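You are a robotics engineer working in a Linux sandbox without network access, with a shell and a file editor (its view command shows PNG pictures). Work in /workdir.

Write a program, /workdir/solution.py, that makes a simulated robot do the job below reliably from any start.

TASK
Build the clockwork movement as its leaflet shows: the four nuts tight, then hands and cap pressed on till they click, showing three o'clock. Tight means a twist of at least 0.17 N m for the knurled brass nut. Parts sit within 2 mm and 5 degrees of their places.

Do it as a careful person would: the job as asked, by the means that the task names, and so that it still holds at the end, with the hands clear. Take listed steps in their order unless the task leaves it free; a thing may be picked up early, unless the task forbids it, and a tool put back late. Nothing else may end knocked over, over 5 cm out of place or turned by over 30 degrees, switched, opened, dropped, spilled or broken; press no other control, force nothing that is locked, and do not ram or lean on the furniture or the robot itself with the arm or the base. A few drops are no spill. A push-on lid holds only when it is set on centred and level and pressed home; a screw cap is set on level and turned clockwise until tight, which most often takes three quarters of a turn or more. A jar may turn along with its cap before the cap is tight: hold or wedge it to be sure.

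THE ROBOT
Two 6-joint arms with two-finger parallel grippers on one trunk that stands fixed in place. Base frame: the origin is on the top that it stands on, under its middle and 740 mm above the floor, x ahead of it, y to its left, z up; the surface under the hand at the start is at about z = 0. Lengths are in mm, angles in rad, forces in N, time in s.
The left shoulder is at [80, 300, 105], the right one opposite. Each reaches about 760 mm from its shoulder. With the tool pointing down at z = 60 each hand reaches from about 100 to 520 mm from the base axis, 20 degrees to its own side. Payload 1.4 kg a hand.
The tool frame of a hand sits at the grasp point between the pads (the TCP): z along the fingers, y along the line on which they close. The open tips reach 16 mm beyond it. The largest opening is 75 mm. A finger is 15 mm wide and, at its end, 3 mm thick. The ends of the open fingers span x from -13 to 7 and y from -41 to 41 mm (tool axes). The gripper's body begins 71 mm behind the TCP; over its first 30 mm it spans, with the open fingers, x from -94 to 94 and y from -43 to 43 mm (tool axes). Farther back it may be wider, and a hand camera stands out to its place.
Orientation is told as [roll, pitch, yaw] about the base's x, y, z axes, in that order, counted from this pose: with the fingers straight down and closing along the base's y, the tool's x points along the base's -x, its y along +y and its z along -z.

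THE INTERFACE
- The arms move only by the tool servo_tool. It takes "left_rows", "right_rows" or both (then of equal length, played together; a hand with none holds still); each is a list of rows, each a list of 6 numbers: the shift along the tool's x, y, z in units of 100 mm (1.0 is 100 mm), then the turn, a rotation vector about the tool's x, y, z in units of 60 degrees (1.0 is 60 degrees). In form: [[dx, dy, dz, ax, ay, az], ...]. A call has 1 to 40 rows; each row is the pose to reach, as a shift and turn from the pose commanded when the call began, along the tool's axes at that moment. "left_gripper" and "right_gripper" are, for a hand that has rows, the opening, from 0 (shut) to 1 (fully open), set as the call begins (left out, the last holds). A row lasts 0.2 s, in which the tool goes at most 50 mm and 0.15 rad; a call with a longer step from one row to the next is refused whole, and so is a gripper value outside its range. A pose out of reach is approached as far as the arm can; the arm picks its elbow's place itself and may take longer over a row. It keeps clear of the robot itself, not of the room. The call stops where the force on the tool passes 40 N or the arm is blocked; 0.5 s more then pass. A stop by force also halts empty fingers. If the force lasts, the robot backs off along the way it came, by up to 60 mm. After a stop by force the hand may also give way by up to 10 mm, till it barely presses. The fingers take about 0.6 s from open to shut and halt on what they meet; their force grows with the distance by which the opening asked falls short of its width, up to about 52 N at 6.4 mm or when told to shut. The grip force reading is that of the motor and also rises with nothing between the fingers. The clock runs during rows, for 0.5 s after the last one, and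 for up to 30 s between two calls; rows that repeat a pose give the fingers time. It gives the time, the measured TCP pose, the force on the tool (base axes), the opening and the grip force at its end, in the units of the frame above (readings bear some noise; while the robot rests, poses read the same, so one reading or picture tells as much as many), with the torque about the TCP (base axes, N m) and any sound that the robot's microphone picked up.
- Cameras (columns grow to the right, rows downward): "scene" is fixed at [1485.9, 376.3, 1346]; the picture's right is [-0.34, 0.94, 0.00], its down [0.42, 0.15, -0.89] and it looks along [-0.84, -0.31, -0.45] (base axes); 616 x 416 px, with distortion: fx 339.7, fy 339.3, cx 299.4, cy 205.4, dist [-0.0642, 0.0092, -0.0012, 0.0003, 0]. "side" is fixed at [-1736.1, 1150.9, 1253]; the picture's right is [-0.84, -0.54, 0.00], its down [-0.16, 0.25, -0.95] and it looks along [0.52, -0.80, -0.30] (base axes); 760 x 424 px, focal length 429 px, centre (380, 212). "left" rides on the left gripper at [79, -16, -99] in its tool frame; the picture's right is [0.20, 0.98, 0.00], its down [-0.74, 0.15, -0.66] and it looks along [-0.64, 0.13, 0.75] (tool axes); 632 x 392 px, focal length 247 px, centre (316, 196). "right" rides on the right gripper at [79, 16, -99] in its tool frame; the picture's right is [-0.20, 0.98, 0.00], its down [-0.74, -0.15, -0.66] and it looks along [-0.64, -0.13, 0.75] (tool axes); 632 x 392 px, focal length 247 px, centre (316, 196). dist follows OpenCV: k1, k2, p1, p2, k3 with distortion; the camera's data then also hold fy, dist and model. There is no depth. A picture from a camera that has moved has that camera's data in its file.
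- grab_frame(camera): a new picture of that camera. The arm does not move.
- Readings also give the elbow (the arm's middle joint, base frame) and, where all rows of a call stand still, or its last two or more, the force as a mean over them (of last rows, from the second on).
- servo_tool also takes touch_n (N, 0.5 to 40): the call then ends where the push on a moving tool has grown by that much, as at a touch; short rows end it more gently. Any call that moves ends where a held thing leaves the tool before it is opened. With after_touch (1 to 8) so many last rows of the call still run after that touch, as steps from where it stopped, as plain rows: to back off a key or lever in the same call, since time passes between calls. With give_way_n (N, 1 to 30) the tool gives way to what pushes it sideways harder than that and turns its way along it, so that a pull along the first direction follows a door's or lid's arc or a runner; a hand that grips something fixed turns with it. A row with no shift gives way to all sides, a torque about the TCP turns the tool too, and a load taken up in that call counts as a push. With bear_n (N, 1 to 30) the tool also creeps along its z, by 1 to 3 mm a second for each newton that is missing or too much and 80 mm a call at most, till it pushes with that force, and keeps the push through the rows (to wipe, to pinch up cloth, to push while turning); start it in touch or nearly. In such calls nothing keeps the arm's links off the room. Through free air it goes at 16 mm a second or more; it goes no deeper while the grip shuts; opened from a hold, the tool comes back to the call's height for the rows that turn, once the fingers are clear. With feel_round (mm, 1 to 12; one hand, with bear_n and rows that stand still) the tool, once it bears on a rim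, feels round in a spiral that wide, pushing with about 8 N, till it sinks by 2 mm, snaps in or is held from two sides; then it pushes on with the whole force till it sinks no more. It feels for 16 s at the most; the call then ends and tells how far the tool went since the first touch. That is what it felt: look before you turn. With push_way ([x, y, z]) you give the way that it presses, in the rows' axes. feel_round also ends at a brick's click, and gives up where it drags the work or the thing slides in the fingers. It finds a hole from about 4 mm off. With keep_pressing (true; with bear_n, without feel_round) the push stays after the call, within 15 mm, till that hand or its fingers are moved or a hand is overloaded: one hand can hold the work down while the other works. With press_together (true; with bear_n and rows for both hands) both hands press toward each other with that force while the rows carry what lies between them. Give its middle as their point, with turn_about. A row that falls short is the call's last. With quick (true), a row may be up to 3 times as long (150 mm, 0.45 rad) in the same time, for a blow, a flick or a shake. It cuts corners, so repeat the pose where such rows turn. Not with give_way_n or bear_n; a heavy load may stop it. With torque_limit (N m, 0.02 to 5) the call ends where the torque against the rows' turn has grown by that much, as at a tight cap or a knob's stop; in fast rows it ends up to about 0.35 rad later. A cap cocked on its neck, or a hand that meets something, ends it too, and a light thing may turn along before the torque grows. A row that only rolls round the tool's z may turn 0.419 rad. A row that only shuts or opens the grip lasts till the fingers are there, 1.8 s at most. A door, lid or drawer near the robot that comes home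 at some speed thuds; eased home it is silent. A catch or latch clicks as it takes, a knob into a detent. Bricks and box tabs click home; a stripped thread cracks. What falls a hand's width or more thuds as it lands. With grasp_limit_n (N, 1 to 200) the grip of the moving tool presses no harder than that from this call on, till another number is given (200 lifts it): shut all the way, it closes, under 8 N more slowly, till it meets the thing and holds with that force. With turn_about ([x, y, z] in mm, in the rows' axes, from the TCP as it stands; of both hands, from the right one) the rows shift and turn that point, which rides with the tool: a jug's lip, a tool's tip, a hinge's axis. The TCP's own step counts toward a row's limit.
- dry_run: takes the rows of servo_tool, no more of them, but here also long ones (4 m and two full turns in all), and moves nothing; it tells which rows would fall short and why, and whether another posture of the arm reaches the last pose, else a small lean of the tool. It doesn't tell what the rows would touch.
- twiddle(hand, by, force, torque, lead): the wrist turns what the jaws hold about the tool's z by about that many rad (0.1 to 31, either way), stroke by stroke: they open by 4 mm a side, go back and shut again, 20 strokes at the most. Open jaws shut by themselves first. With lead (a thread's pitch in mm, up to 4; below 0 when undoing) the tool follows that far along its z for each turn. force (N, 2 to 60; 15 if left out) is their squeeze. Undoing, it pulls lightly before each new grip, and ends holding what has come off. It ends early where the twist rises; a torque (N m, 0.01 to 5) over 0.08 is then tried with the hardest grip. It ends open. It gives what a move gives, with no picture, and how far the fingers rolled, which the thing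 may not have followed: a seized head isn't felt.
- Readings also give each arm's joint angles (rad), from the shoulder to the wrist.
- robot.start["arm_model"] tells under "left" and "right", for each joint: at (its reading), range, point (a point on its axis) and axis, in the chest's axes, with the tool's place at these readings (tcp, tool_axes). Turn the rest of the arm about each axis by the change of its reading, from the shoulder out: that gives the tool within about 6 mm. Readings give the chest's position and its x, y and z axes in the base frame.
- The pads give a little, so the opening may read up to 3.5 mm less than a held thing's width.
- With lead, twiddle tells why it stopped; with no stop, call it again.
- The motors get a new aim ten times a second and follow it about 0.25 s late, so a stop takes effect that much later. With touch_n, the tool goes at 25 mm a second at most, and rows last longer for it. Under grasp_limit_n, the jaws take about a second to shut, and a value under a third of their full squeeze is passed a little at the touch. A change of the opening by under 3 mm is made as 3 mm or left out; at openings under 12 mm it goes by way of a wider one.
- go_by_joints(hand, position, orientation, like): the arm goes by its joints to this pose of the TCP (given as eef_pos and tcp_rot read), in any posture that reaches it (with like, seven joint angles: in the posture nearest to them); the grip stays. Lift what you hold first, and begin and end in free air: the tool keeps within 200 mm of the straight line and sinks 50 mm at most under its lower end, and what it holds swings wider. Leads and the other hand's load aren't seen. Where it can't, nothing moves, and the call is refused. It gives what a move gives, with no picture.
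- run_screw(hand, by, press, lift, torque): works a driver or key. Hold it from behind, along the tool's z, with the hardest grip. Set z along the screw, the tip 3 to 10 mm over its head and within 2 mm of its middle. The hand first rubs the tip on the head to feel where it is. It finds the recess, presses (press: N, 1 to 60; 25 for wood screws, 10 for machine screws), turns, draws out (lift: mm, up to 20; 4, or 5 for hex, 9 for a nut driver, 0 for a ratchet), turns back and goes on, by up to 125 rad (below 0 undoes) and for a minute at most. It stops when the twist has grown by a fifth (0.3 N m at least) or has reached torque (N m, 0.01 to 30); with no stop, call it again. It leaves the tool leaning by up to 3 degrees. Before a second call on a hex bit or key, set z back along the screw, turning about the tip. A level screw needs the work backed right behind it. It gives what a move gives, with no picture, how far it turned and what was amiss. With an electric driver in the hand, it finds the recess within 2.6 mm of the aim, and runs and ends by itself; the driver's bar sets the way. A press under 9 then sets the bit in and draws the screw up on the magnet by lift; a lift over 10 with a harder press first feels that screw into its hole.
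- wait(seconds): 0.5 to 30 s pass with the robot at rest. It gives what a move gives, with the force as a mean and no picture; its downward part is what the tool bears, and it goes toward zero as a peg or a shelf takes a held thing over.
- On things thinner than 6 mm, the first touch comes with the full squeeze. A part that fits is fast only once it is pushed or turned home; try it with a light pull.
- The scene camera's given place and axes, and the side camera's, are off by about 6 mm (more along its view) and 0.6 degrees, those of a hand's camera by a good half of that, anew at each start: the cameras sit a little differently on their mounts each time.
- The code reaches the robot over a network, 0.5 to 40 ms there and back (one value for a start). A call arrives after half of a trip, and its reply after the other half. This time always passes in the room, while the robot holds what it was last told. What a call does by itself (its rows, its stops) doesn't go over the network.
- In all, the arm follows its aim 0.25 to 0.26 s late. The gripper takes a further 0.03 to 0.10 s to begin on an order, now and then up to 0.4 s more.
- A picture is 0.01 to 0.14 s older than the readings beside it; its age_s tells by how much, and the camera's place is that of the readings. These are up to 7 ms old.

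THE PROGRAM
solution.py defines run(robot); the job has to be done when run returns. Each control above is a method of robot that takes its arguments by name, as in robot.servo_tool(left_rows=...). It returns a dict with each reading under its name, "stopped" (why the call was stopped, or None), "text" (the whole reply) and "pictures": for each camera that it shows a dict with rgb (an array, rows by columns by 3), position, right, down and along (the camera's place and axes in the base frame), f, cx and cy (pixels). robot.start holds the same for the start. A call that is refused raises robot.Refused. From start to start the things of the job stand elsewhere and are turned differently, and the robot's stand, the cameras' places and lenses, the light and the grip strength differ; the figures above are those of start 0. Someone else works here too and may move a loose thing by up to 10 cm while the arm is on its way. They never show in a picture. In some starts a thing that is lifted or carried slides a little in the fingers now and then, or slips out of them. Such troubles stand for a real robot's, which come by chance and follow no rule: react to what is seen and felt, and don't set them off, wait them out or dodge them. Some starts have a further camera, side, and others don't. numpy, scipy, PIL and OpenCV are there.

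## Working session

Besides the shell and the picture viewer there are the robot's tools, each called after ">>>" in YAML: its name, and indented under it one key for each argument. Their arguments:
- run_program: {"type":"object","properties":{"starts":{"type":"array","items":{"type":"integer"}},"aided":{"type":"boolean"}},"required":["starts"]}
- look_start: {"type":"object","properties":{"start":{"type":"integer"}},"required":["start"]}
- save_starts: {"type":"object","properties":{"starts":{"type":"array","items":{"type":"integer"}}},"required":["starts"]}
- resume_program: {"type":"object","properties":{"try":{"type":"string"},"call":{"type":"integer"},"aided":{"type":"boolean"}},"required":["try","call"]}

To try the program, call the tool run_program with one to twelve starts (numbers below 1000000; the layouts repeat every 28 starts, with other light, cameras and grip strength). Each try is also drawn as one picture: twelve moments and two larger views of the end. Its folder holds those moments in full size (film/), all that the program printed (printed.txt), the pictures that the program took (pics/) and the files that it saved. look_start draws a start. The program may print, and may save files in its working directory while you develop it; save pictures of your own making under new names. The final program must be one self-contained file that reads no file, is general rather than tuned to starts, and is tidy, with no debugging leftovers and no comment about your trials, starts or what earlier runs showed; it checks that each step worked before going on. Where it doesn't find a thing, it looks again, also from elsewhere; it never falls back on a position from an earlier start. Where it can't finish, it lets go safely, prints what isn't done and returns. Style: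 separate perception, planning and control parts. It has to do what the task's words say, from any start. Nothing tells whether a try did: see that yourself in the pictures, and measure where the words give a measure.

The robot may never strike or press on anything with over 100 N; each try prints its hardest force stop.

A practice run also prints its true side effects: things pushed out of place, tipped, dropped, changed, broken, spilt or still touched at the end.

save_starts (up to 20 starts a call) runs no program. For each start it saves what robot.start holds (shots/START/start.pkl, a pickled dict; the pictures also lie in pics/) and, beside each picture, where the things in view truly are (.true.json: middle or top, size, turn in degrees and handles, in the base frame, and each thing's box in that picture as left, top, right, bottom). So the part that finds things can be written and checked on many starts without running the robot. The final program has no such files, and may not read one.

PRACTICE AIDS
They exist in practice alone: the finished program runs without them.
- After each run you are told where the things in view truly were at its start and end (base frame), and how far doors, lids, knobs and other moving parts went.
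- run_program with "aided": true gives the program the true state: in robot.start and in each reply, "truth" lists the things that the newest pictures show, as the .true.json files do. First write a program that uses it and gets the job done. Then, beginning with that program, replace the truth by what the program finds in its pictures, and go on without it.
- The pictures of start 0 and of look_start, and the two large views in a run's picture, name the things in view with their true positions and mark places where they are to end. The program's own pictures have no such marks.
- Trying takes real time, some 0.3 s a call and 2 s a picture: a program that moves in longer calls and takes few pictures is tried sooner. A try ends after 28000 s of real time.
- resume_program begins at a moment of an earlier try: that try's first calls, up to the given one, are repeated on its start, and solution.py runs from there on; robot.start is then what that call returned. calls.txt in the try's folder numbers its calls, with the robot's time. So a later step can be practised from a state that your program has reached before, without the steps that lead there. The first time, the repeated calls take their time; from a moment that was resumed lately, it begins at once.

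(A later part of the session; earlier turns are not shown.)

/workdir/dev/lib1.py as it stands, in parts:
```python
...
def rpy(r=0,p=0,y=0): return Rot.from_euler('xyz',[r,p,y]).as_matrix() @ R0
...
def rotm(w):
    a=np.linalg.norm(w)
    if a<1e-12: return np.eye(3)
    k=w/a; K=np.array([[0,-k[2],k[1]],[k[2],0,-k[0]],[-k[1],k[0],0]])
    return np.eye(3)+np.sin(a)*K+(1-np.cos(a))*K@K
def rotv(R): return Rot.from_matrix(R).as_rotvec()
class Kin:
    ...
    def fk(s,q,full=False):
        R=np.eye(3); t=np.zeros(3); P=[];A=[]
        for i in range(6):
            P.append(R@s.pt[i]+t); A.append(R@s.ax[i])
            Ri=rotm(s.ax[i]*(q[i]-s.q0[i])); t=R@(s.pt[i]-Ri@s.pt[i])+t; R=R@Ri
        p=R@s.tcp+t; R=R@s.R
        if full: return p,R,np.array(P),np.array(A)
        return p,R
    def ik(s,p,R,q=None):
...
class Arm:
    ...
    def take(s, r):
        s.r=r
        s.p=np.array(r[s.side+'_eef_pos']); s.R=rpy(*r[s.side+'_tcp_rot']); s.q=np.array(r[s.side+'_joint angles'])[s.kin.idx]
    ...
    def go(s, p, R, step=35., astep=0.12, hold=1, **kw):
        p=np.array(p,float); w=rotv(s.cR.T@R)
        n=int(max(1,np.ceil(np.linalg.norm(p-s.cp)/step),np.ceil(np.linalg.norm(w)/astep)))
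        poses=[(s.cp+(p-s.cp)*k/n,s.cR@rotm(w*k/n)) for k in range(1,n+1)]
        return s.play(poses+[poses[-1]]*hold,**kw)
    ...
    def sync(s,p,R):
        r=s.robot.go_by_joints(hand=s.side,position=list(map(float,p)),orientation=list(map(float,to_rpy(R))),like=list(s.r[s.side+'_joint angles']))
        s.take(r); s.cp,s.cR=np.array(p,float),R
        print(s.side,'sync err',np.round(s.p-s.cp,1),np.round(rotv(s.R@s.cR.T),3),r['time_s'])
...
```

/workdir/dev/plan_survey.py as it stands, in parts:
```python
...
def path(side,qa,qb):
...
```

View /tmp/a.png

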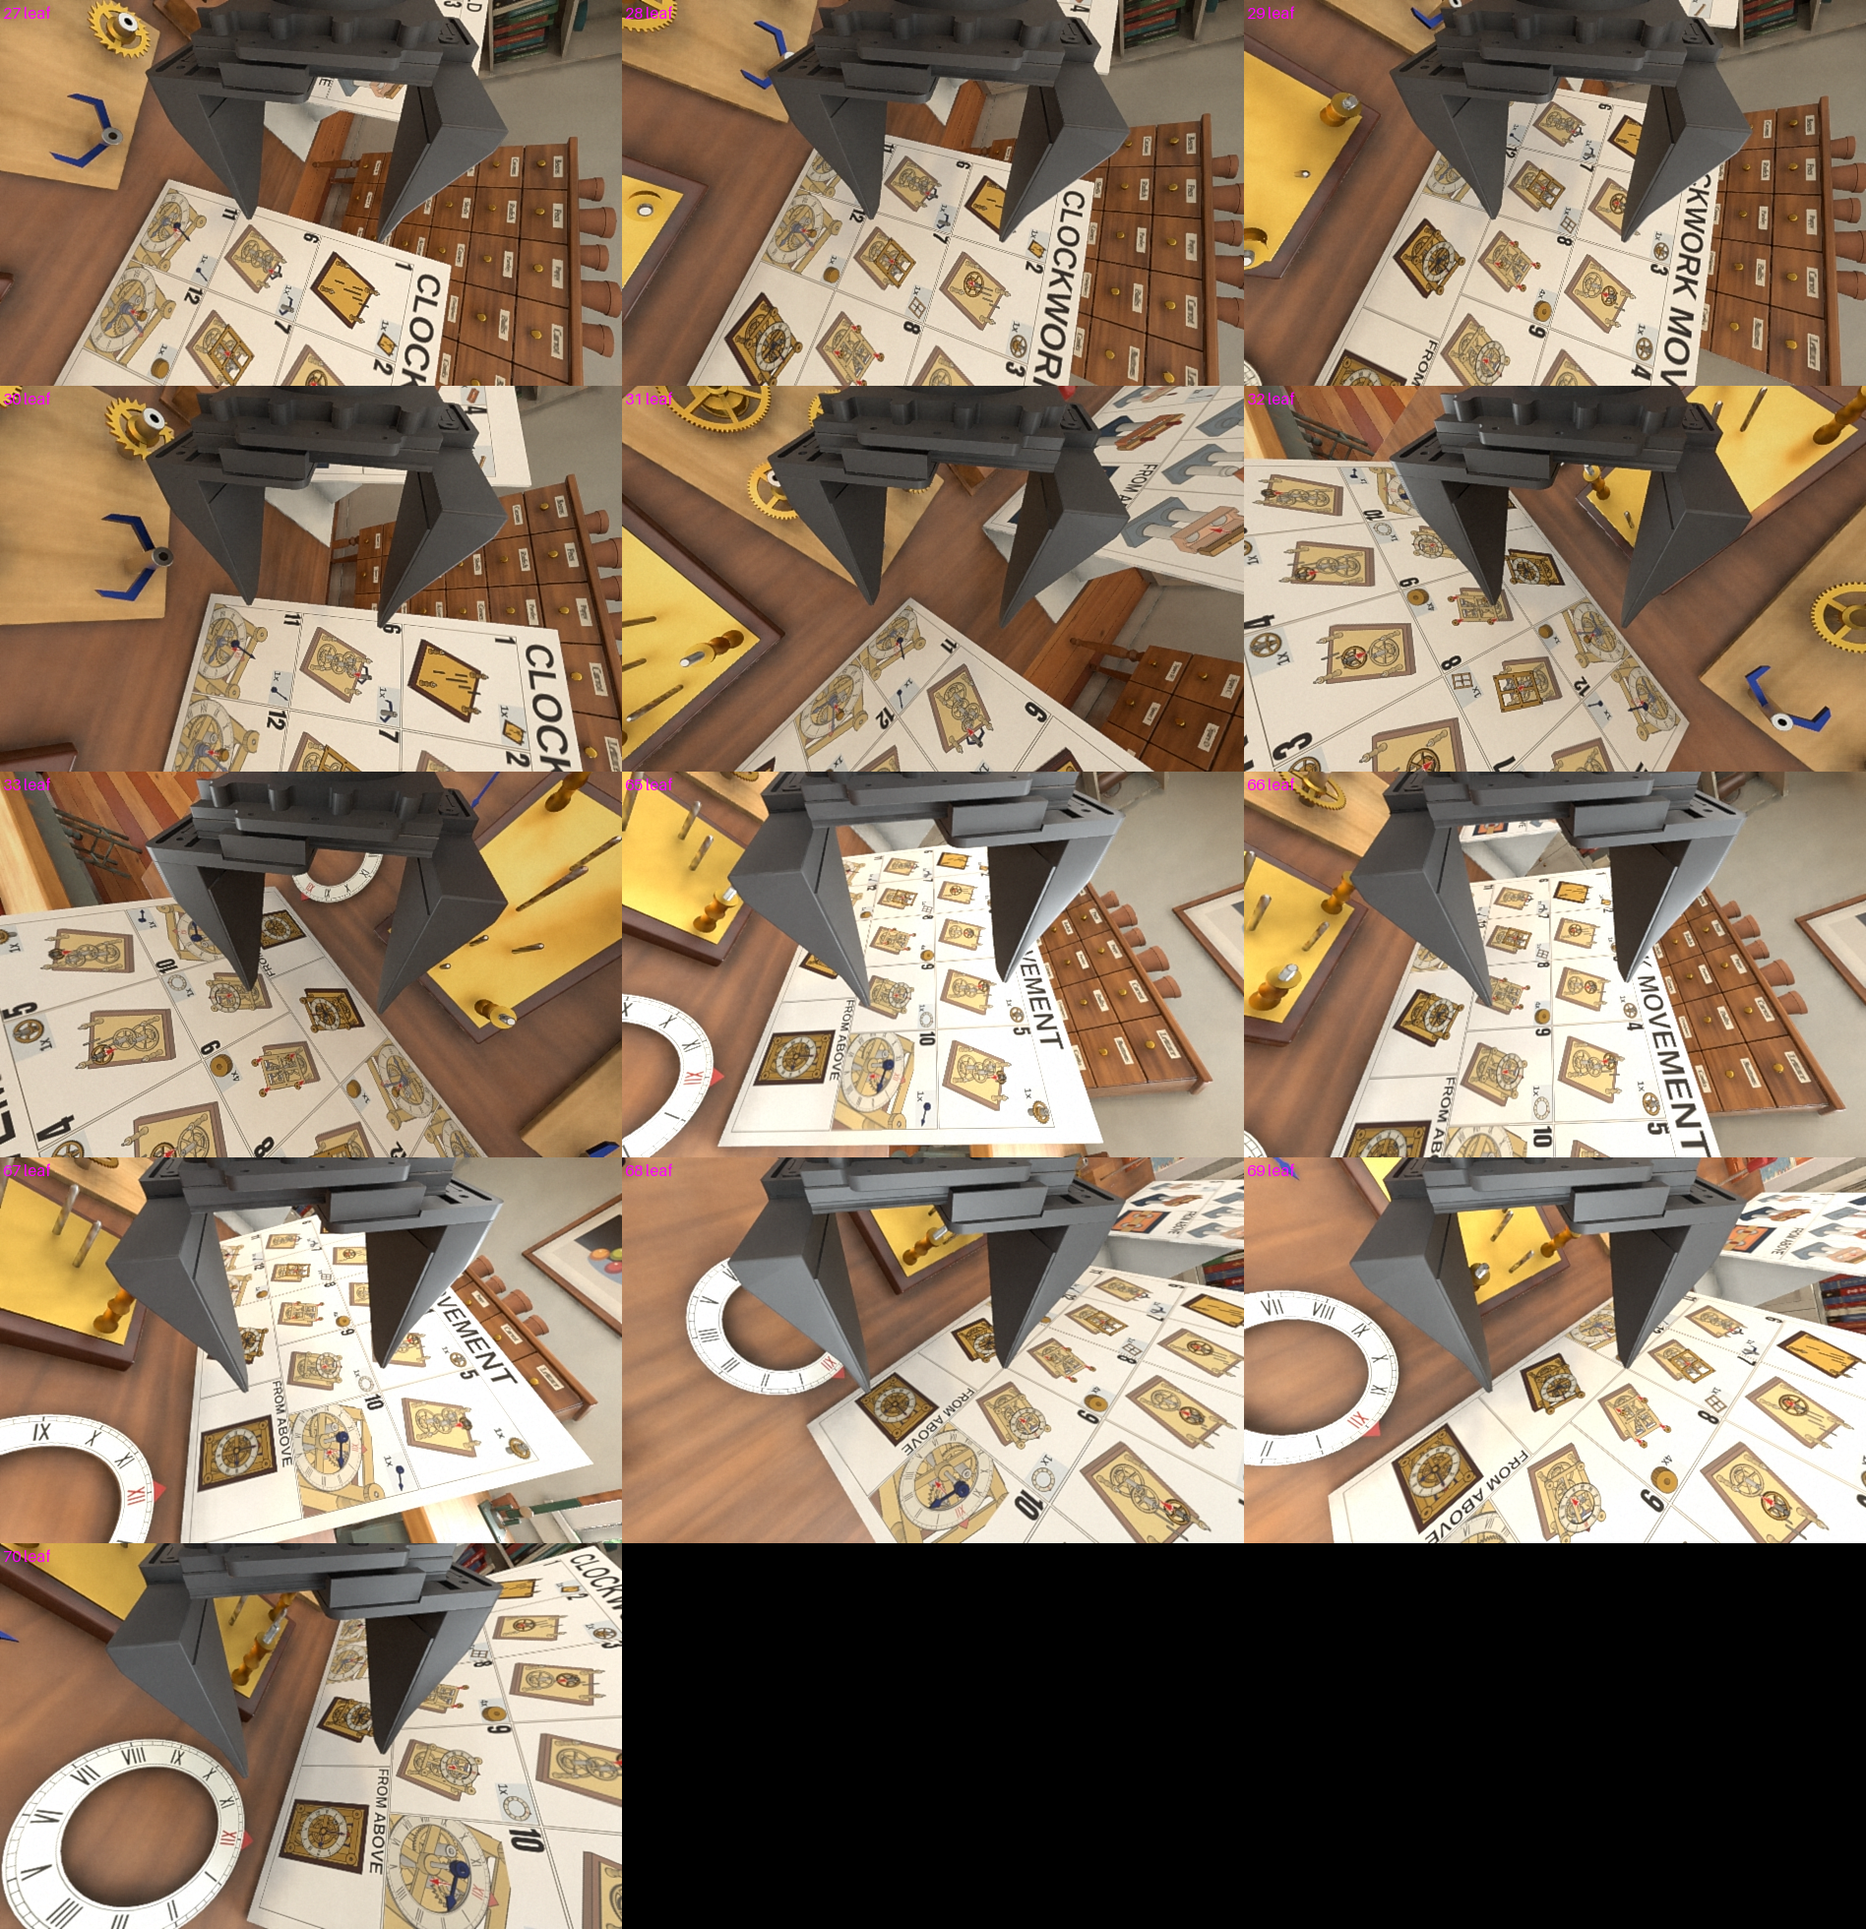

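```bash
cd /workdir; cat > dev/sfm.py <<'EOF'
import sys,pickle,numpy as np,cv2
sys.path.insert(0,'/workdir/dev')
from lib1 import *
import scipy.sparse as sp, scipy.sparse.linalg as spl
def load(runs):
    V=[]
    for r in runs:
        for e in pickle.load(open(f'/workdir/runs/{r}/log.pkl','rb')):
            pc=e['reply']['pictures'][e['side']]
            V.append(dict(name=e['name'],side=e['side'],rgb=pc['rgb'],c=np.array(pc['position']),R=Rot.from_matrix(np.c_[pc['right'],pc['down'],pc['along']]).as_matrix(),f=pc['f'],move=e['move']))
    return V
def gripmask(V,side):
    st=np.array([v['rgb'].mean(2) for v in V if v['side']==side]); m=(np.percentile(st,70,axis=0)<(95 if side=='left' else 150))
    return m
def run(V):
    sift=cv2.SIFT_create(3000,contrastThreshold=0.015)
    for v in V:
        g=cv2.cvtColor(v['rgb'],cv2.COLOR_RGB2GRAY); m=np.full(g.shape,255,np.uint8)
        poly=np.array([[245,135],[275,290],[355,290],[372,160],[400,175],[495,320],[440,392],[180,392],[105,250]])
        if v['side']=='right': poly[:,0]=632-poly[:,0]
        cv2.fillPoly(m,[poly],0)
        kp,d=sift.detectAndCompute(g,m); v['uv']=np.array([k.pt for k in kp])-0.25+0.5; v['d']=np.sqrt(d/d.sum(1,keepdims=True))
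        v['x']=np.c_[(v['uv']-[316,196])/v['f'],np.ones(len(kp))]
    par={}
    def find(a):
        while par.setdefault(a,a)!=a: par[a]=par[par[a]]; a=par[a]
        return a
    for i,a in enumerate(V):
        for j in range(i):
            b=V[j]
            if a['R'][:,2]@b['R'][:,2]<0.2: continue
            S=a['d']@b['d'].T; k=S.argmax(1); s1=S[np.arange(len(k)),k]; back=S.argmax(0); S[np.arange(len(k)),k]=0; s2=S.max(1)
            ok=(np.sqrt(np.maximum(2-2*s1,0))<0.8*np.sqrt(2-2*s2))&(back[k]==np.arange(len(k)))
            ia=np.where(ok)[0]; ib=k[ia]
            ra=a['x'][ia]@a['R'].T; rb=b['x'][ib]@b['R'].T; t=b['c']-a['c']
            n=np.cross(t,ra); n/=np.linalg.norm(n,axis=1)[:,None]
            g=np.abs((n*rb).sum(1))/np.linalg.norm(rb,axis=1)<0.2; ia,ib=ia[g],ib[g]
            if len(ia)<20: continue
            E,m=cv2.findEssentialMat(a['x'][ia,:2],b['x'][ib,:2],np.eye(3),cv2.RANSAC,0.999,0.8/247)
            if m is None or m.sum()<18: continue
            for p,q in zip(ia[m[:,0]>0],ib[m[:,0]>0]): par[find((i,p))]=find((j,q))
    tr={}
    for a in list(par): tr.setdefault(find(a),[]).append(a)
    tr=[t for t in tr.values() if len(t)>=3 and len({a[0] for a in t})==len(t)]
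    print('tracks',len(tr))
    C=np.array([v['c'] for v in V]); R=np.array([v['R'] for v in V]); C0=C.copy();R00=R.copy()
    ci=np.array([a[0] for t in tr for a in t]); pi=np.array([k for k,t in enumerate(tr) for a in t]); x=np.array([V[a[0]]['x'][a[1]] for t in tr for a in t])
    def tri():
        r=np.einsum('nij,nj->ni',R[ci],x); r/=np.linalg.norm(r,axis=1)[:,None]; M=np.eye(3)-r[:,:,None]*r[:,None,:]
        A=np.zeros((len(tr),3,3)); b=np.zeros((len(tr),3)); np.add.at(A,pi,M); np.add.at(b,pi,np.einsum('nij,nj->ni',M,C[ci]))
        return np.linalg.solve(A+1e-9*np.eye(3),b[...,None])[...,0]
    X=tri(); n=len(V)
    for it,sc in enumerate([20]*4+[8]*4+[3]*4+[1.5]*4+[0.7]*12):
        if it in (4,8,12): X=tri()
        Y=np.einsum('nji,nj->ni',R[ci],X[pi]-C[ci]); z=np.maximum(Y[:,2],20); e=(Y[:,:2]/z[:,None]-x[:,:2])*247
        w=1/np.sqrt(1+(e**2).sum(1)/sc**2)*(Y[:,2]>30)/0.4
        Jp=np.zeros((len(ci),2,3)); Jp[:,0,0]=Jp[:,1,1]=247/z; Jp[:,:,2]=-247*Y[:,:2]/z[:,None]**2; Jp*=w[:,None,None]
        JX=np.einsum('nij,nkj->nik',Jp,R[ci]); Jw=np.cross(Jp,Y[:,None,:])
        rows=np.arange(2*len(ci)).reshape(-1,2,1)
        cols=np.c_[6*ci[:,None]+np.arange(6),6*n+3*pi[:,None]+np.arange(3)][:,None,:]
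        vals=np.concatenate([-JX,Jw,JX],2); rr,cc=np.broadcast_arrays(rows,cols)
        J=sp.csr_matrix((vals.ravel(),(rr.ravel(),cc.ravel())),shape=(2*len(ci),6*n+3*len(tr)))
        pw=np.r_[np.tile([1/10]*3+[1/0.08]*3,n)**2,np.full(3*len(tr),1e-5)]
        pr=np.r_[np.c_[C-C0,[rotv(a.T@b) for a,b in zip(R00,R)]].ravel(),np.zeros(3*len(tr))]
        d=-spl.spsolve((J.T@J+sp.diags(pw)).tocsc(),J.T@(e*w[:,None]).ravel()+pw*pr)
        dc=d[:6*n].reshape(n,6); C+=dc[:,:3]; R=np.array([a@rotm(b) for a,b in zip(R,dc[:,3:])]); X+=d[6*n:].reshape(-1,3)
    err=np.linalg.norm(e,axis=1); print('median err',np.median(err),(err<1).mean())
    for i,v in enumerate(V):
        v['C']=C[i]; v['Rt']=R[i]; v['n']=int(((ci==i)&(err<1)).sum()); del v['d']
    return X
if __name__=='__main__':
    V=load(['005_start4','004_start4']); X=run(V)
    pickle.dump((V,X),open('/workdir/dev/sfm4.pkl','wb'))
    for i,v in enumerate(V):
        if i%3==0: print(i,v['name'],v['side'],v['n'],np.round(v['C']-v['c'],1),np.round(np.degrees(rotv(v['Rt']@v['R'].T)),1))
    print([ (i,v['n']) for i,v in enumerate(V) if v['n']<40])
EOF
time python3 dev/sfm.py
```

```text
tracks 2937
median err 0.2348661209878543 0.8546112337503066
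0 bp left 141 [5.4 6.2 1.2] [0.8 0.8 0.2]
3 bp left 214 [ 1.1 -0.6  1.8] [ 1.   0.4 -0.1]
6 bp left 11 [4.1 1.8 4.9] [ 0.2 -1.  -0.2]
9 pil left 184 [ 0.1  6.9 -3.6] [0.3 1.2 0.6]
12 great left 59 [ 2.2 -6.3 -0.6] [ 0.1  0.8 -0.2]
15 minute left 57 [ 2.8 -8.2 -3.3] [-0.4  1.4  0.3]
18 small left 49 [-0.1  1.7 -4.9] [-0.5  1.8 -0.1]
21 escape left 223 [-2.  -3.6 -1.2] [-0.4  1.6  0.3]
24 anchor left 342 [-2.4 -3.1 -1.2] [-0.1  1.5  0.4]
27 leaf left 337 [ 3.2 -1.7 -6.1] [-1.2  2.   1.1]
30 leaf left 241 [ 2.2 -2.9 -5.4] [-1.1  2.1  1. ]
33 leaf left 182 [ 1.  -3.5  4.6] [ 0.7 -0.   0.2]
36 fp right 82 [-2.4 -3.6  3.4] [-1.5 -2.6  1.8]
39 fp right 47 [ 2.3 -3.4  3.7] [-0.8 -4.5  1. ]
42 dial right 89 [-3.8 -0.7 -3.8] [ 0.7 -1.6  1.7]
45 dial right 31 [-3.5  0.4 -1.3] [ 1.5 -2.7  1. ]
48 hour right 137 [0.4 1.5 3.6] [ 0.4 -3.9  1.3]
51 min right 48 [-4.4  0.1 10.5] [ 1.1 -0.6  1.6]
54 cap right 6 [ 1.1 -5.4 -0.7] [ 2.1 -0.8  2.6]
57 cap right 39 [-3.7  6.3 -4. ] [ 2.2 -1.4  1.1]
60 nut right 109 [ 2.1 -2.2  2.6] [-0.8 -4.8  0.9]
63 bp right 174 [-3.9  2.3 -1.6] [ 0.7 -2.8  1.4]
66 leaf right 347 [-1.6  2.  -3.4] [-0.3 -0.   1.4]
69 leaf right 222 [-2.2  0.8 -1.5] [-0.2 -0.1  1.5]
72 leaf left 502 [-0.6 -0.9  0.6] [0.2 1.4 0.4]
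75 leaf left 358 [-1.  -0.4  1.9] [0.8 0.6 0.3]
78 leaf left 373 [-1.4 -2.3  1. ] [0.6 1.1 0.3]
81 leaf right 436 [-4.1  0.2 -3. ] [ 0.4 -1.5  1.8]
[(6, 11), (11, 38), (20, 0), (22, 8), (34, 0), (37, 30), (38, 39), (40, 17), (45, 31), (46, 24), (47, 34), (49, 32), (54, 6), (57, 39), (62, 3)]
real	6m29.508s
user	6m54.176s
sys	0m8.910s
```

```bash
cd /workdir; cat > dev/leaf.py <<'EOF'
import sys,pickle,numpy as np,cv2
V,X=pickle.load(open('/workdir/dev/sfm4.pkl','rb'))
P=X[(X[:,0]>460)&(X[:,0]<620)&(X[:,1]>-110)&(X[:,1]<300)&(X[:,2]>10)&(X[:,2]<260)]
for t in (50,10,3,1.5,1):
    if t==50: Q=P
    c=Q.mean(0); n=np.linalg.svd(Q-c,full_matrices=False)[2][2]; Q=P[np.abs((P-c)@n)<t]
n*=-np.sign(n[0]); print(c,n,len(Q),len(P))
u=np.cross([0,0,1],n); u/=np.linalg.norm(u); v=np.cross(u,n)
o=c-u*((c[1]-95)/u[1])+v*((135-c[2])/v[2]); s=5
gu,gv=np.meshgrid(np.arange(-215,215,1/s),np.arange(-150,150,1/s)); G=(o+gu[...,None]*u+gv[...,None]*v).astype(np.float32)
acc=np.zeros(G.shape,np.float32); W=np.zeros(G.shape[:2],np.float32)
for vw in V:
    if vw['n']<100: continue
    Y=((G-vw['C'].astype(np.float32))@vw['Rt'].astype(np.float32)); z=np.maximum(Y[...,2],1)
    x=(Y[...,0]/z*246.9+315.5).astype(np.float32); y=(Y[...,1]/z*246.9+195.5).astype(np.float32)
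    m=np.full((392,632),1,np.float32); poly=np.array([[240,135],[265,150],[280,290],[350,290],[366,160],[400,165],[500,320],[450,392],[170,392],[100,250]])
    if vw['side']=='right': poly[:,0]=632-poly[:,0]
    cv2.fillPoly(m,[poly],0)
    if vw['name']!='leaf': continue
    w=cv2.remap(m,x,y,cv2.INTER_LINEAR)*(Y[...,2]>20)
    res=np.minimum(np.hypot(*np.gradient(x))+0,np.hypot(*np.gradient(y))); area=np.abs(np.gradient(x)[0]*np.gradient(y)[1]-np.gradient(x)[1]*np.gradient(y)[0])
    w=w*(np.minimum(area*25,8))**5
    acc+=cv2.remap(vw['rgb'],x,y,cv2.INTER_CUBIC)*w[...,None]; W+=w
im=np.clip(acc/(W[...,None]+1e-9),0,255).astype(np.uint8)
im=cv2.addWeighted(im,1.8,cv2.GaussianBlur(im,(0,0),3),-0.8,0)
cv2.imwrite('/workdir/dev/leaflet.png',im[...,::-1]); cv2.imwrite('/tmp/a.png',cv2.resize(im[...,::-1],None,fx=0.9,fy=0.9,interpolation=cv2.INTER_AREA))
EOF
python3 dev/leaf.py
```

```text
[543.21165071  75.94908246 112.53698202] [-0.86267257  0.01180819  0.50562497] 1467 1613
```

View /tmp/a.png

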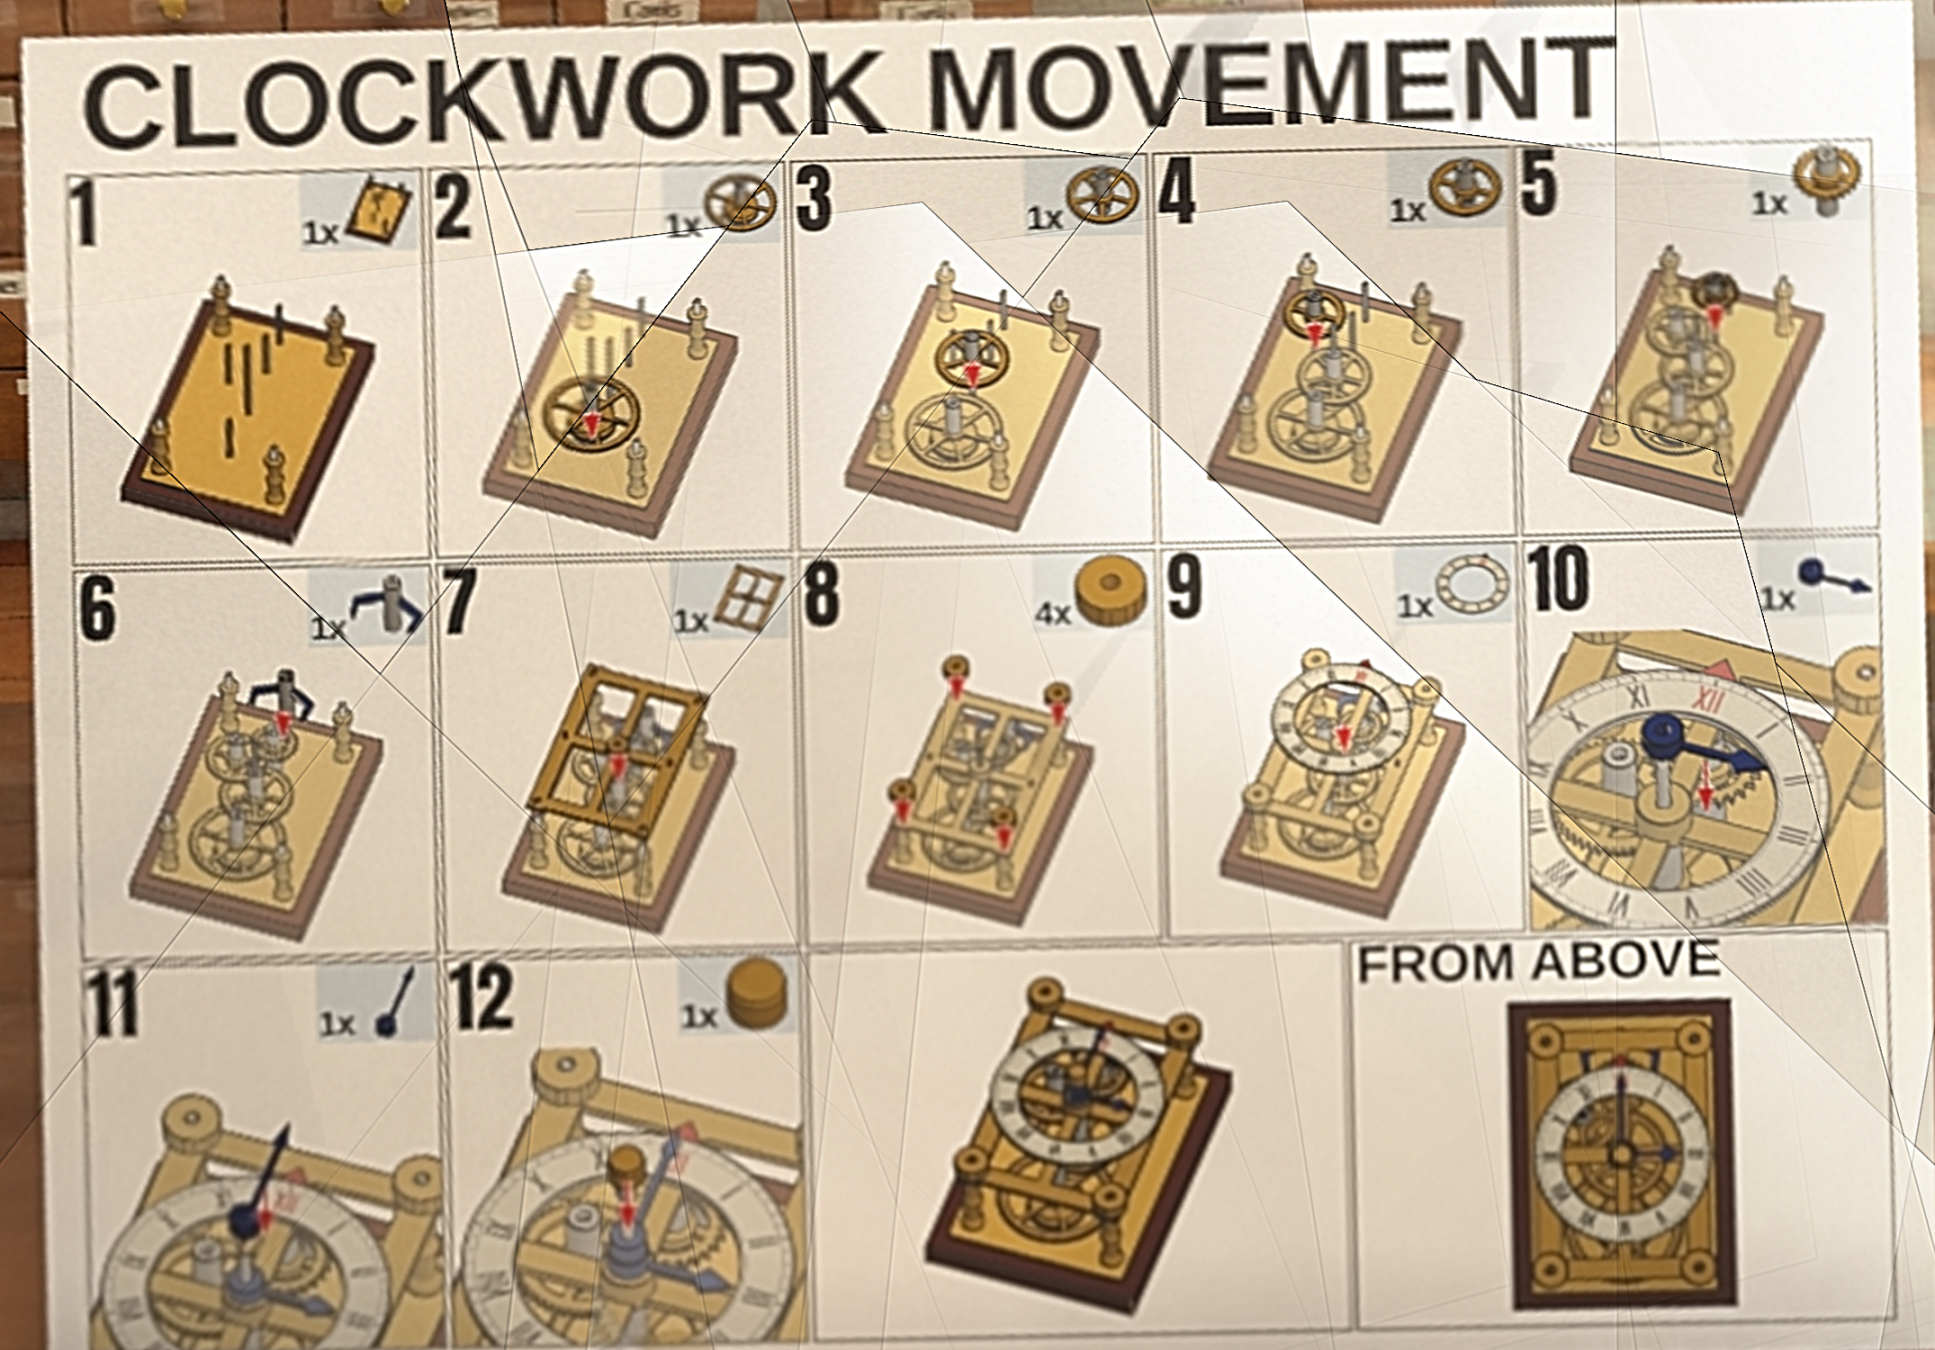

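```bash
cd /workdir; cat > dev/armerr.py <<'EOF'
import sys,pickle,numpy as np
sys.path.insert(0,'/workdir/dev')
from lib1 import *
from scipy.optimize import least_squares
V,X=pickle.load(open('/workdir/dev/sfm4.pkl','rb')); st=pickle.load(open('/workdir/shots/4/start.pkl','rb'))
K={s:Kin(st,s) for s in ('left','right')}
def grav(k,q):
    p,R,P,A=k.fk(q,True)
    com=[(P[1]+P[2])/2,(P[2]+P[3])/2,(P[3]+P[4])/2,P[5],p+R@[8,0,-90]]; m=[1.3,0.9,0.46,0.35,0.7]
    t=np.zeros(6)
    for j in range(1,6):
        for c,mm in list(zip(com,m))[j-1:]: t[j]+=np.cross(c-P[j],[0,0,-9.81*mm])@A[j]/1000
    return t
D=[]
prev={}
for i,v in enumerate(V):
    s=v['side']; k=K[s]; m=v['move']; p=np.array(m[s+'_eef_pos']); R=rpy(*m[s+'_tcp_rot'])
    q=k.ik(p,R,np.array(m[s+'_joint angles'])[k.idx])[0]
    v['q']=q; v['dq']=np.sign(q-prev.get(s,q)); prev[s]=q
    v['mt']=R.T@(v['c']-p); v['mR']=R.T@v['R']; v['tau']=grav(k,q)
    if v['n']>55: D.append(v)
def res(x,mode):
    g=x[:7]; out=[]
    for v in D:
        a=x[7:37] if v['side']=='left' else x[37:]
        q=v['q']+a[:6]+a[12:18]*v['tau']*(mode>=1)+a[18:24]*np.tanh(v['tau']/0.05)*(mode>=2)+a[24:30]*v['dq']*(mode>=3)
        p,R=K[v['side']].fk(q); c=p+R@(v['mt']+a[6:9]); Rc=R@rotm(a[9:12])@v['mR']
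        G=rotm(g[3:6]); C=(1+g[6])*G@(v['C']-[300,0,0])+[300,0,0]+g[:3]
        out.append(np.r_[c-C,rotv(Rc@(G@v['Rt']).T)*200])
    pr=np.r_[np.full(6,1/0.04),np.full(3,1/3),np.full(3,1/0.008),np.full(6,1/0.02),np.full(12,1/0.02)]*0.5
    return np.r_[np.ravel(out),x[7:]*np.r_[pr,pr]]
np.set_printoptions(precision=2,suppress=True,linewidth=200)
for mode in range(4):
    r=least_squares(res,np.zeros(67),args=(mode,),loss='soft_l1',x_scale='jac',max_nfev=15); e=r.fun[:6*len(D)].reshape(-1,6)
    print(mode,'rms',e.std(0),'mad',np.median(np.abs(e),0)*1.48,'g',r.x[:3],np.degrees(r.x[3:6]),r.x[6]*100)
    for a in (r.x[7:37],r.x[37:]): print('   off',np.degrees(a[:6]),'cam',a[6:9],np.degrees(a[9:12]),'comp',np.degrees(a[12:18]),'bl',np.degrees(a[18:24]),'dir',np.degrees(a[24:]))
print(np.array([v['tau'] for v in D]).mean(0),np.array([v['tau'] for v in D]).std(0))
print(V[0]['mt'],V[0]['mR'])
EOF
time python3 dev/armerr.py
```

```text
0 rms [0.62 0.47 0.38 0.46 0.82 0.48] mad [0.5  0.51 0.33 0.37 0.7  0.51] g [ 1.34 12.21 -0.05] [1.11 0.04 1.73] 0.2376434623269755
   off [-1.22  0.34  0.18  1.1   1.38  0.37] cam [ 2.8   0.76 -7.98] [-0.05 -0.13 -0.05] comp [ 0.  0.  0.  0. -0. -0.] bl [-0. -0. -0. -0.  0. -0.] dir [ 0.  0.  0.  0. -0. -0.]
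   off [ 1.33  0.15 -0.05 -2.43 -1.05 -1.89] cam [0.78 1.91 1.75] [-0.09 -0.12 -0.14] comp [0. 0. 0. 0. 0. 0.] bl [0. 0. 0. 0. 0. 0.] dir [0. 0. 0. 0. 0. 0.]
1 rms [0.46 0.5  0.34 0.3  0.36 0.42] mad [0.45 0.5  0.35 0.35 0.26 0.47] g [ 0.59 11.98 -0.54] [1.05 0.22 1.74] 0.2552831393175421
   off [-1.24  0.04 -0.13  0.94  1.34  0.37] cam [ 2.96  0.78 -7.69] [ 0.    0.08 -0.04] comp [ 0.    0.04  0.07  0.4   0.68 -0.25] bl [ 0. -0. -0. -0.  0. -0.] dir [-0. -0.  0.  0.  0. -0.]
   off [ 1.36 -0.29 -0.28 -2.46 -1.04 -1.82] cam [1.03 1.77 2.28] [-0.11  0.06 -0.12] comp [-0.    0.04  0.05  0.4   0.82 -0.36] bl [0. 0. 0. 0. 0. 0.] dir [0. 0. 0. 0. 0. 0.]
2 rms [0.44 0.5  0.33 0.28 0.32 0.41] mad [0.43 0.57 0.31 0.28 0.19 0.42] g [ 0.67 11.94 -0.78] [1.06 0.21 1.74] 0.25300254065637173
   off [-1.23 -0.5  -0.13  0.89  1.36  0.38] cam [ 2.96  0.79 -7.61] [ 0.    0.07 -0.04] comp [0.   0.04 0.09 0.31 0.73 0.11] bl [ 0.    0.57 -0.03  0.06 -0.03 -0.08] dir [-0. -0.  0.  0.  0. -0.]
   off [ 1.35 -0.18 -0.06 -2.66 -1.02 -1.83] cam [0.98 1.84 2.2 ] [-0.14  0.04 -0.13] comp [ 0.    0.04  0.02  0.24  0.92 -0.92] bl [-0.   -0.04 -0.02  0.2  -0.05  0.11] dir [0. 0. 0. 0. 0. 0.]
3 rms [0.4  0.44 0.33 0.26 0.31 0.34] mad [0.4  0.47 0.29 0.26 0.28 0.26] g [ 0.64 12.03 -0.79] [1.05 0.24 1.75] 0.2079098744998468
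   off [-1.22 -0.55 -0.07  0.88  1.36  0.4 ] cam [ 2.93  0.86 -7.69] [ 0.    0.04 -0.05] comp [0.   0.04 0.08 0.3  0.7  0.11] bl [ 0.    0.65 -0.02  0.06 -0.04 -0.09] dir [-0.06 -0.01 -0.02 -0.02 -0.05 -0.02]
   off [ 1.38 -0.15 -0.18 -2.63 -1.04 -1.82] cam [1.08 1.76 2.2 ] [-0.11  0.04 -0.12] comp [ 0.    0.04  0.04  0.25  0.89 -0.67] bl [-0.   -0.04 -0.04  0.19 -0.05  0.07] dir [-0.09 -0.01  0.01  0.01 -0.05 -0.03]
[ 0.    5.84  5.12  0.41 -0.01 -0.  ] [0.   2.57 0.37 0.37 0.28 0.12]
[ 78.42 -17.17 -99.67] [[ 0.2  -0.74 -0.64]
 [ 0.98  0.15  0.13]
 [-0.   -0.66  0.76]]
real	0m47.852s
user	0m52.592s
sys	0m0.132s
```

```bash
cd /workdir; cat > dev/cams4.py <<'EOF'
import sys,pickle,numpy as np
exec(open('/workdir/dev/armerr.py').read().split("np.set_printoptions")[0])
r=least_squares(res,np.zeros(67),args=(1,),loss='soft_l1',x_scale='jac',max_nfev=15); x=r.x; g=x[:7]; G=rotm(g[3:6])
for v in V:
    a=x[7:37] if v['side']=='left' else x[37:]
    p,R=K[v['side']].fk(v['q']+a[:6]+a[12:18]*v['tau']); v['tp'],v['tR']=p,R
    v['Ck']=p+R@(v['mt']+a[6:9]); v['Rk']=R@rotm(a[9:12])@v['mR']
    if v['n']>55: v['Cw']=(1+g[6])*G@(v['C']-[300,0,0])+[300,0,0]+g[:3]; v['Rw']=G@v['Rt']
    else: v['Cw'],v['Rw']=v['Ck'],v['Rk']
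pickle.dump((V,x),open('/workdir/dev/cams4.pkl','wb'))
EOF
python3 dev/cams4.py; cat > dev/ortho.py <<'EOF'
import pickle,numpy as np,cv2,sys
sys.path.insert(0,'/workdir/dev')
from lib1 import *
V,_=pickle.load(open('/workdir/dev/cams4.pkl','rb'))
def plane(v,o,eu,ev,ur,vr,s,grid=10):
    gu,gv=np.meshgrid(np.arange(ur[0],ur[1],1/s),np.arange(vr[1],vr[0],-1/s)); G=np.array(o)+gu[...,None]*np.array(eu)+gv[...,None]*np.array(ev)
    Y=(G-v['Cw'])@v['Rw']; x=(Y[...,0]/Y[...,2]*246.9+315.5).astype(np.float32); y=(Y[...,1]/Y[...,2]*246.9+195.5).astype(np.float32)
    im=cv2.remap(v['rgb'],x,y,cv2.INTER_CUBIC); ov=im.copy()
    for u in range(-300,300,grid):
        X=int((u-ur[0])*s); Yy=int((vr[1]-u)*s)
        cv2.line(ov,(X,0),(X,9999),(0,255,255),1); cv2.line(ov,(0,Yy),(9999,Yy),(0,255,255),1)
        if u%(2*grid)==0: cv2.putText(im,str(u),(X+1,10),0,0.35,(255,0,255)); cv2.putText(im,str(u),(0,Yy-1),0,0.35,(255,0,255))
    return cv2.addWeighted(im,0.8,ov,0.2,0)
def frame(yaw): a=np.radians(yaw+90); return np.array([np.cos(a),np.sin(a),0]),np.array([-np.sin(a),np.cos(a),0])
def stack(rows,out):
    rows=[np.hstack([np.pad(i,((0,max(j.shape[0] for j in r)-i.shape[0]),(0,4),(0,0))) for i in r]) for r in rows]
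    w=max(r.shape[1] for r in rows); cv2.imwrite(out,np.vstack([np.pad(r,((0,4),(0,w-r.shape[1]),(0,0))) for r in rows])[...,::-1])
if __name__=='__main__':
    ex,ey=frame(-89); ez=[0,0,1]
    stack([[plane(V[5],[307,107,24],ex,ey,(-115,115),(-85,85),3.6),plane(V[64],[307,107,24],ex,ey,(-115,115),(-85,85),3.6)],
           [plane(V[0],[307,107,0],ex,ez,(-115,115),(0,130),3.6),plane(V[62],np.array([307,107,0])-ey*50,ex,ez,(-115,115),(0,130),3.6)]],'/tmp/a.png')
EOF
python3 dev/ortho.py
```

```text
(no output)
```

View /tmp/a.png

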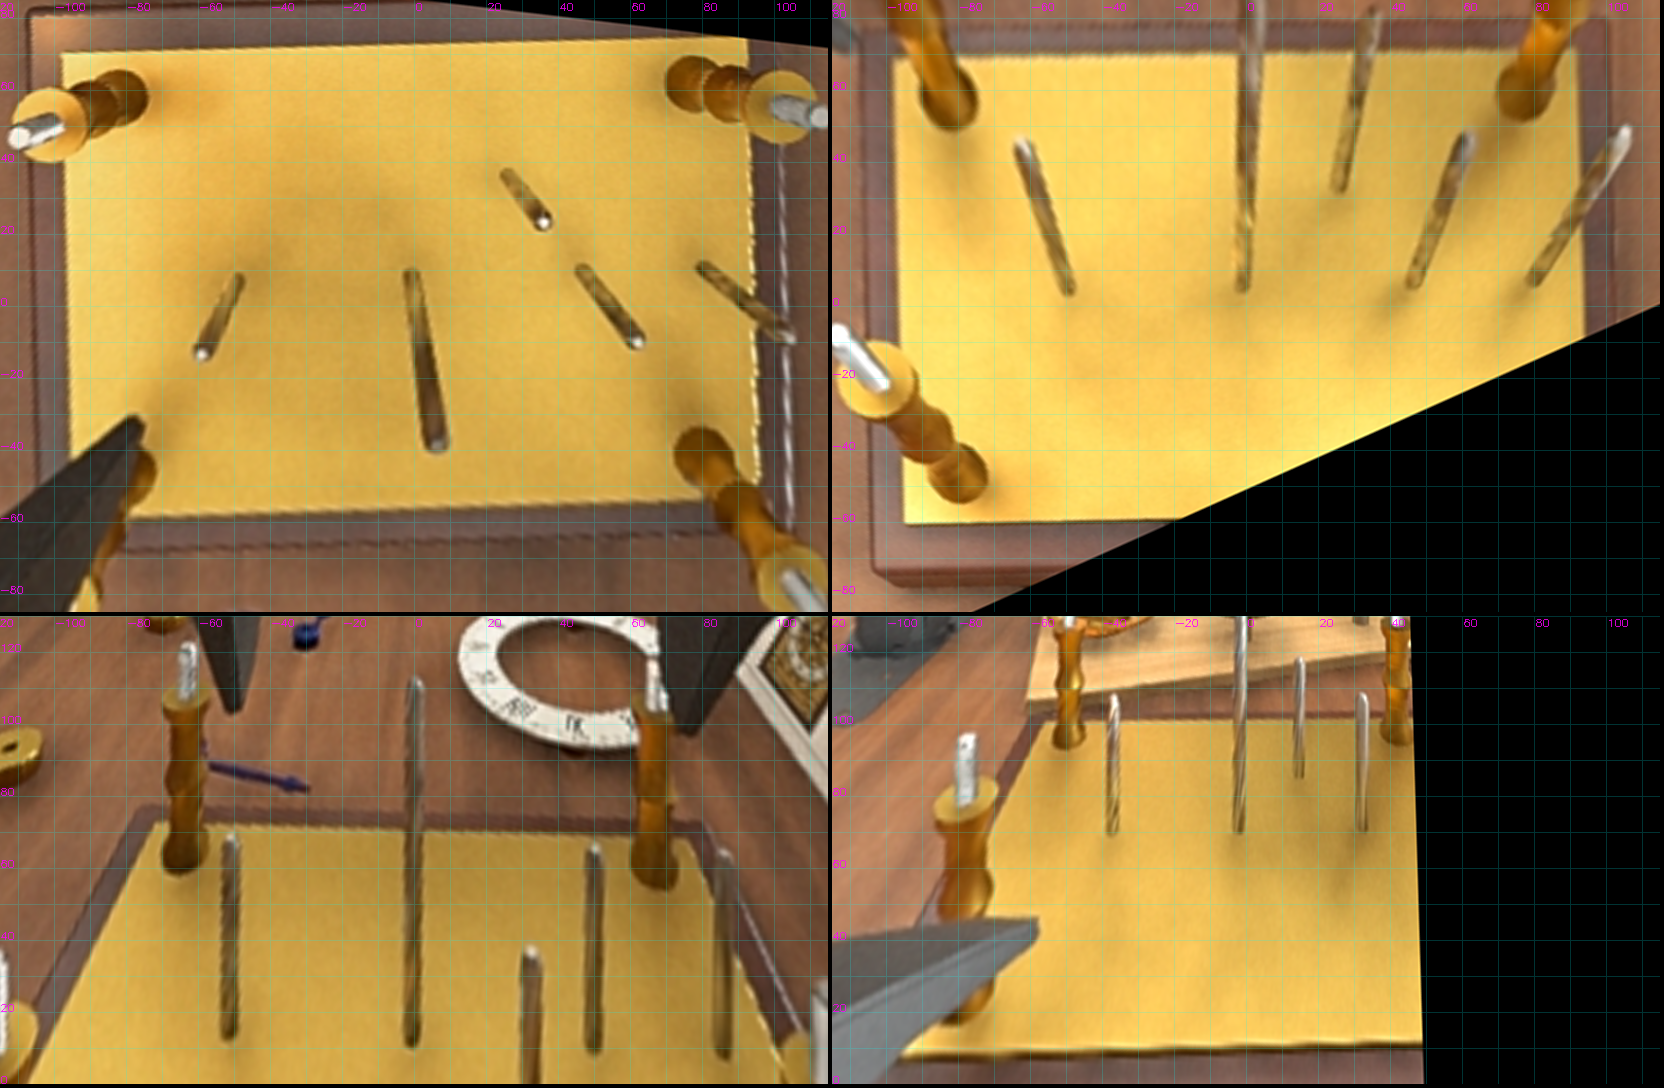

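```bash
cd /workdir; python3 -c "
import pickle
print({(tuple(sorted(pickle.load(open(f'shots/{s}/start.pkl','rb'))['pictures'][c])),pickle.load(open(f'shots/{s}/start.pkl','rb'))['pictures'][c]['f']) for s in range(28) for c in ('left','right')})"
cat dev/lib1.py > solution.py; cat >> solution.py <<'EOF'
def run(robot):
    np.set_printoptions(precision=1,suppress=True,linewidth=200)
    A=Arm(robot,'left'); A.sync([380,300,135],rpy(0,-0.05,0))
    R=rpy(0,-0.35,-0.6); p0=np.array([310,150,190.])
    A.go(p0,R,quiet=True)
    def rep(tag):
        qc=A.kin.ik(A.cp,A.cR,A.q)[0]; qm=A.kin.ik(A.p,A.R,A.q)[0]
        print(tag,'t',A.r['time_s'],'cmd',A.cp-p0,'pos',A.p-p0,'dq mrad',(qm-qc)*1000,'F',A.r['left_contact_force'])
    rep('start')
    for k in range(2): A.take(robot.wait(seconds=3)); rep('wait')
    for ax in range(3):
        for d in (1,2,3,4,6,8,7,6,5,4,2,0,-2,-4,0):
            A.go(p0+np.eye(3)[ax]*d,R,hold=0,quiet=True); rep('xyz'[ax])
    for d in (-5,-10,-15,-20,-25,-30,-25,-20,-15,-10):
        A.go(p0+[0,0,d],R,hold=0,quiet=True); rep('Z')
    A.take(robot.wait(seconds=5)); rep('wait')
    t=time.time()
    for k in range(10): A.go(p0,R,hold=0,quiet=True)
    print('real per call',(time.time()-t)/10); t=time.time()
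    for k in range(3): robot.grab_frame(camera='left')
    print('real per pic',(time.time()-t)/3)
EOF
```

```text
{(('age_s', 'along', 'cx', 'cy', 'down', 'f', 'position', 'rgb', 'right'), 246.9)}
```

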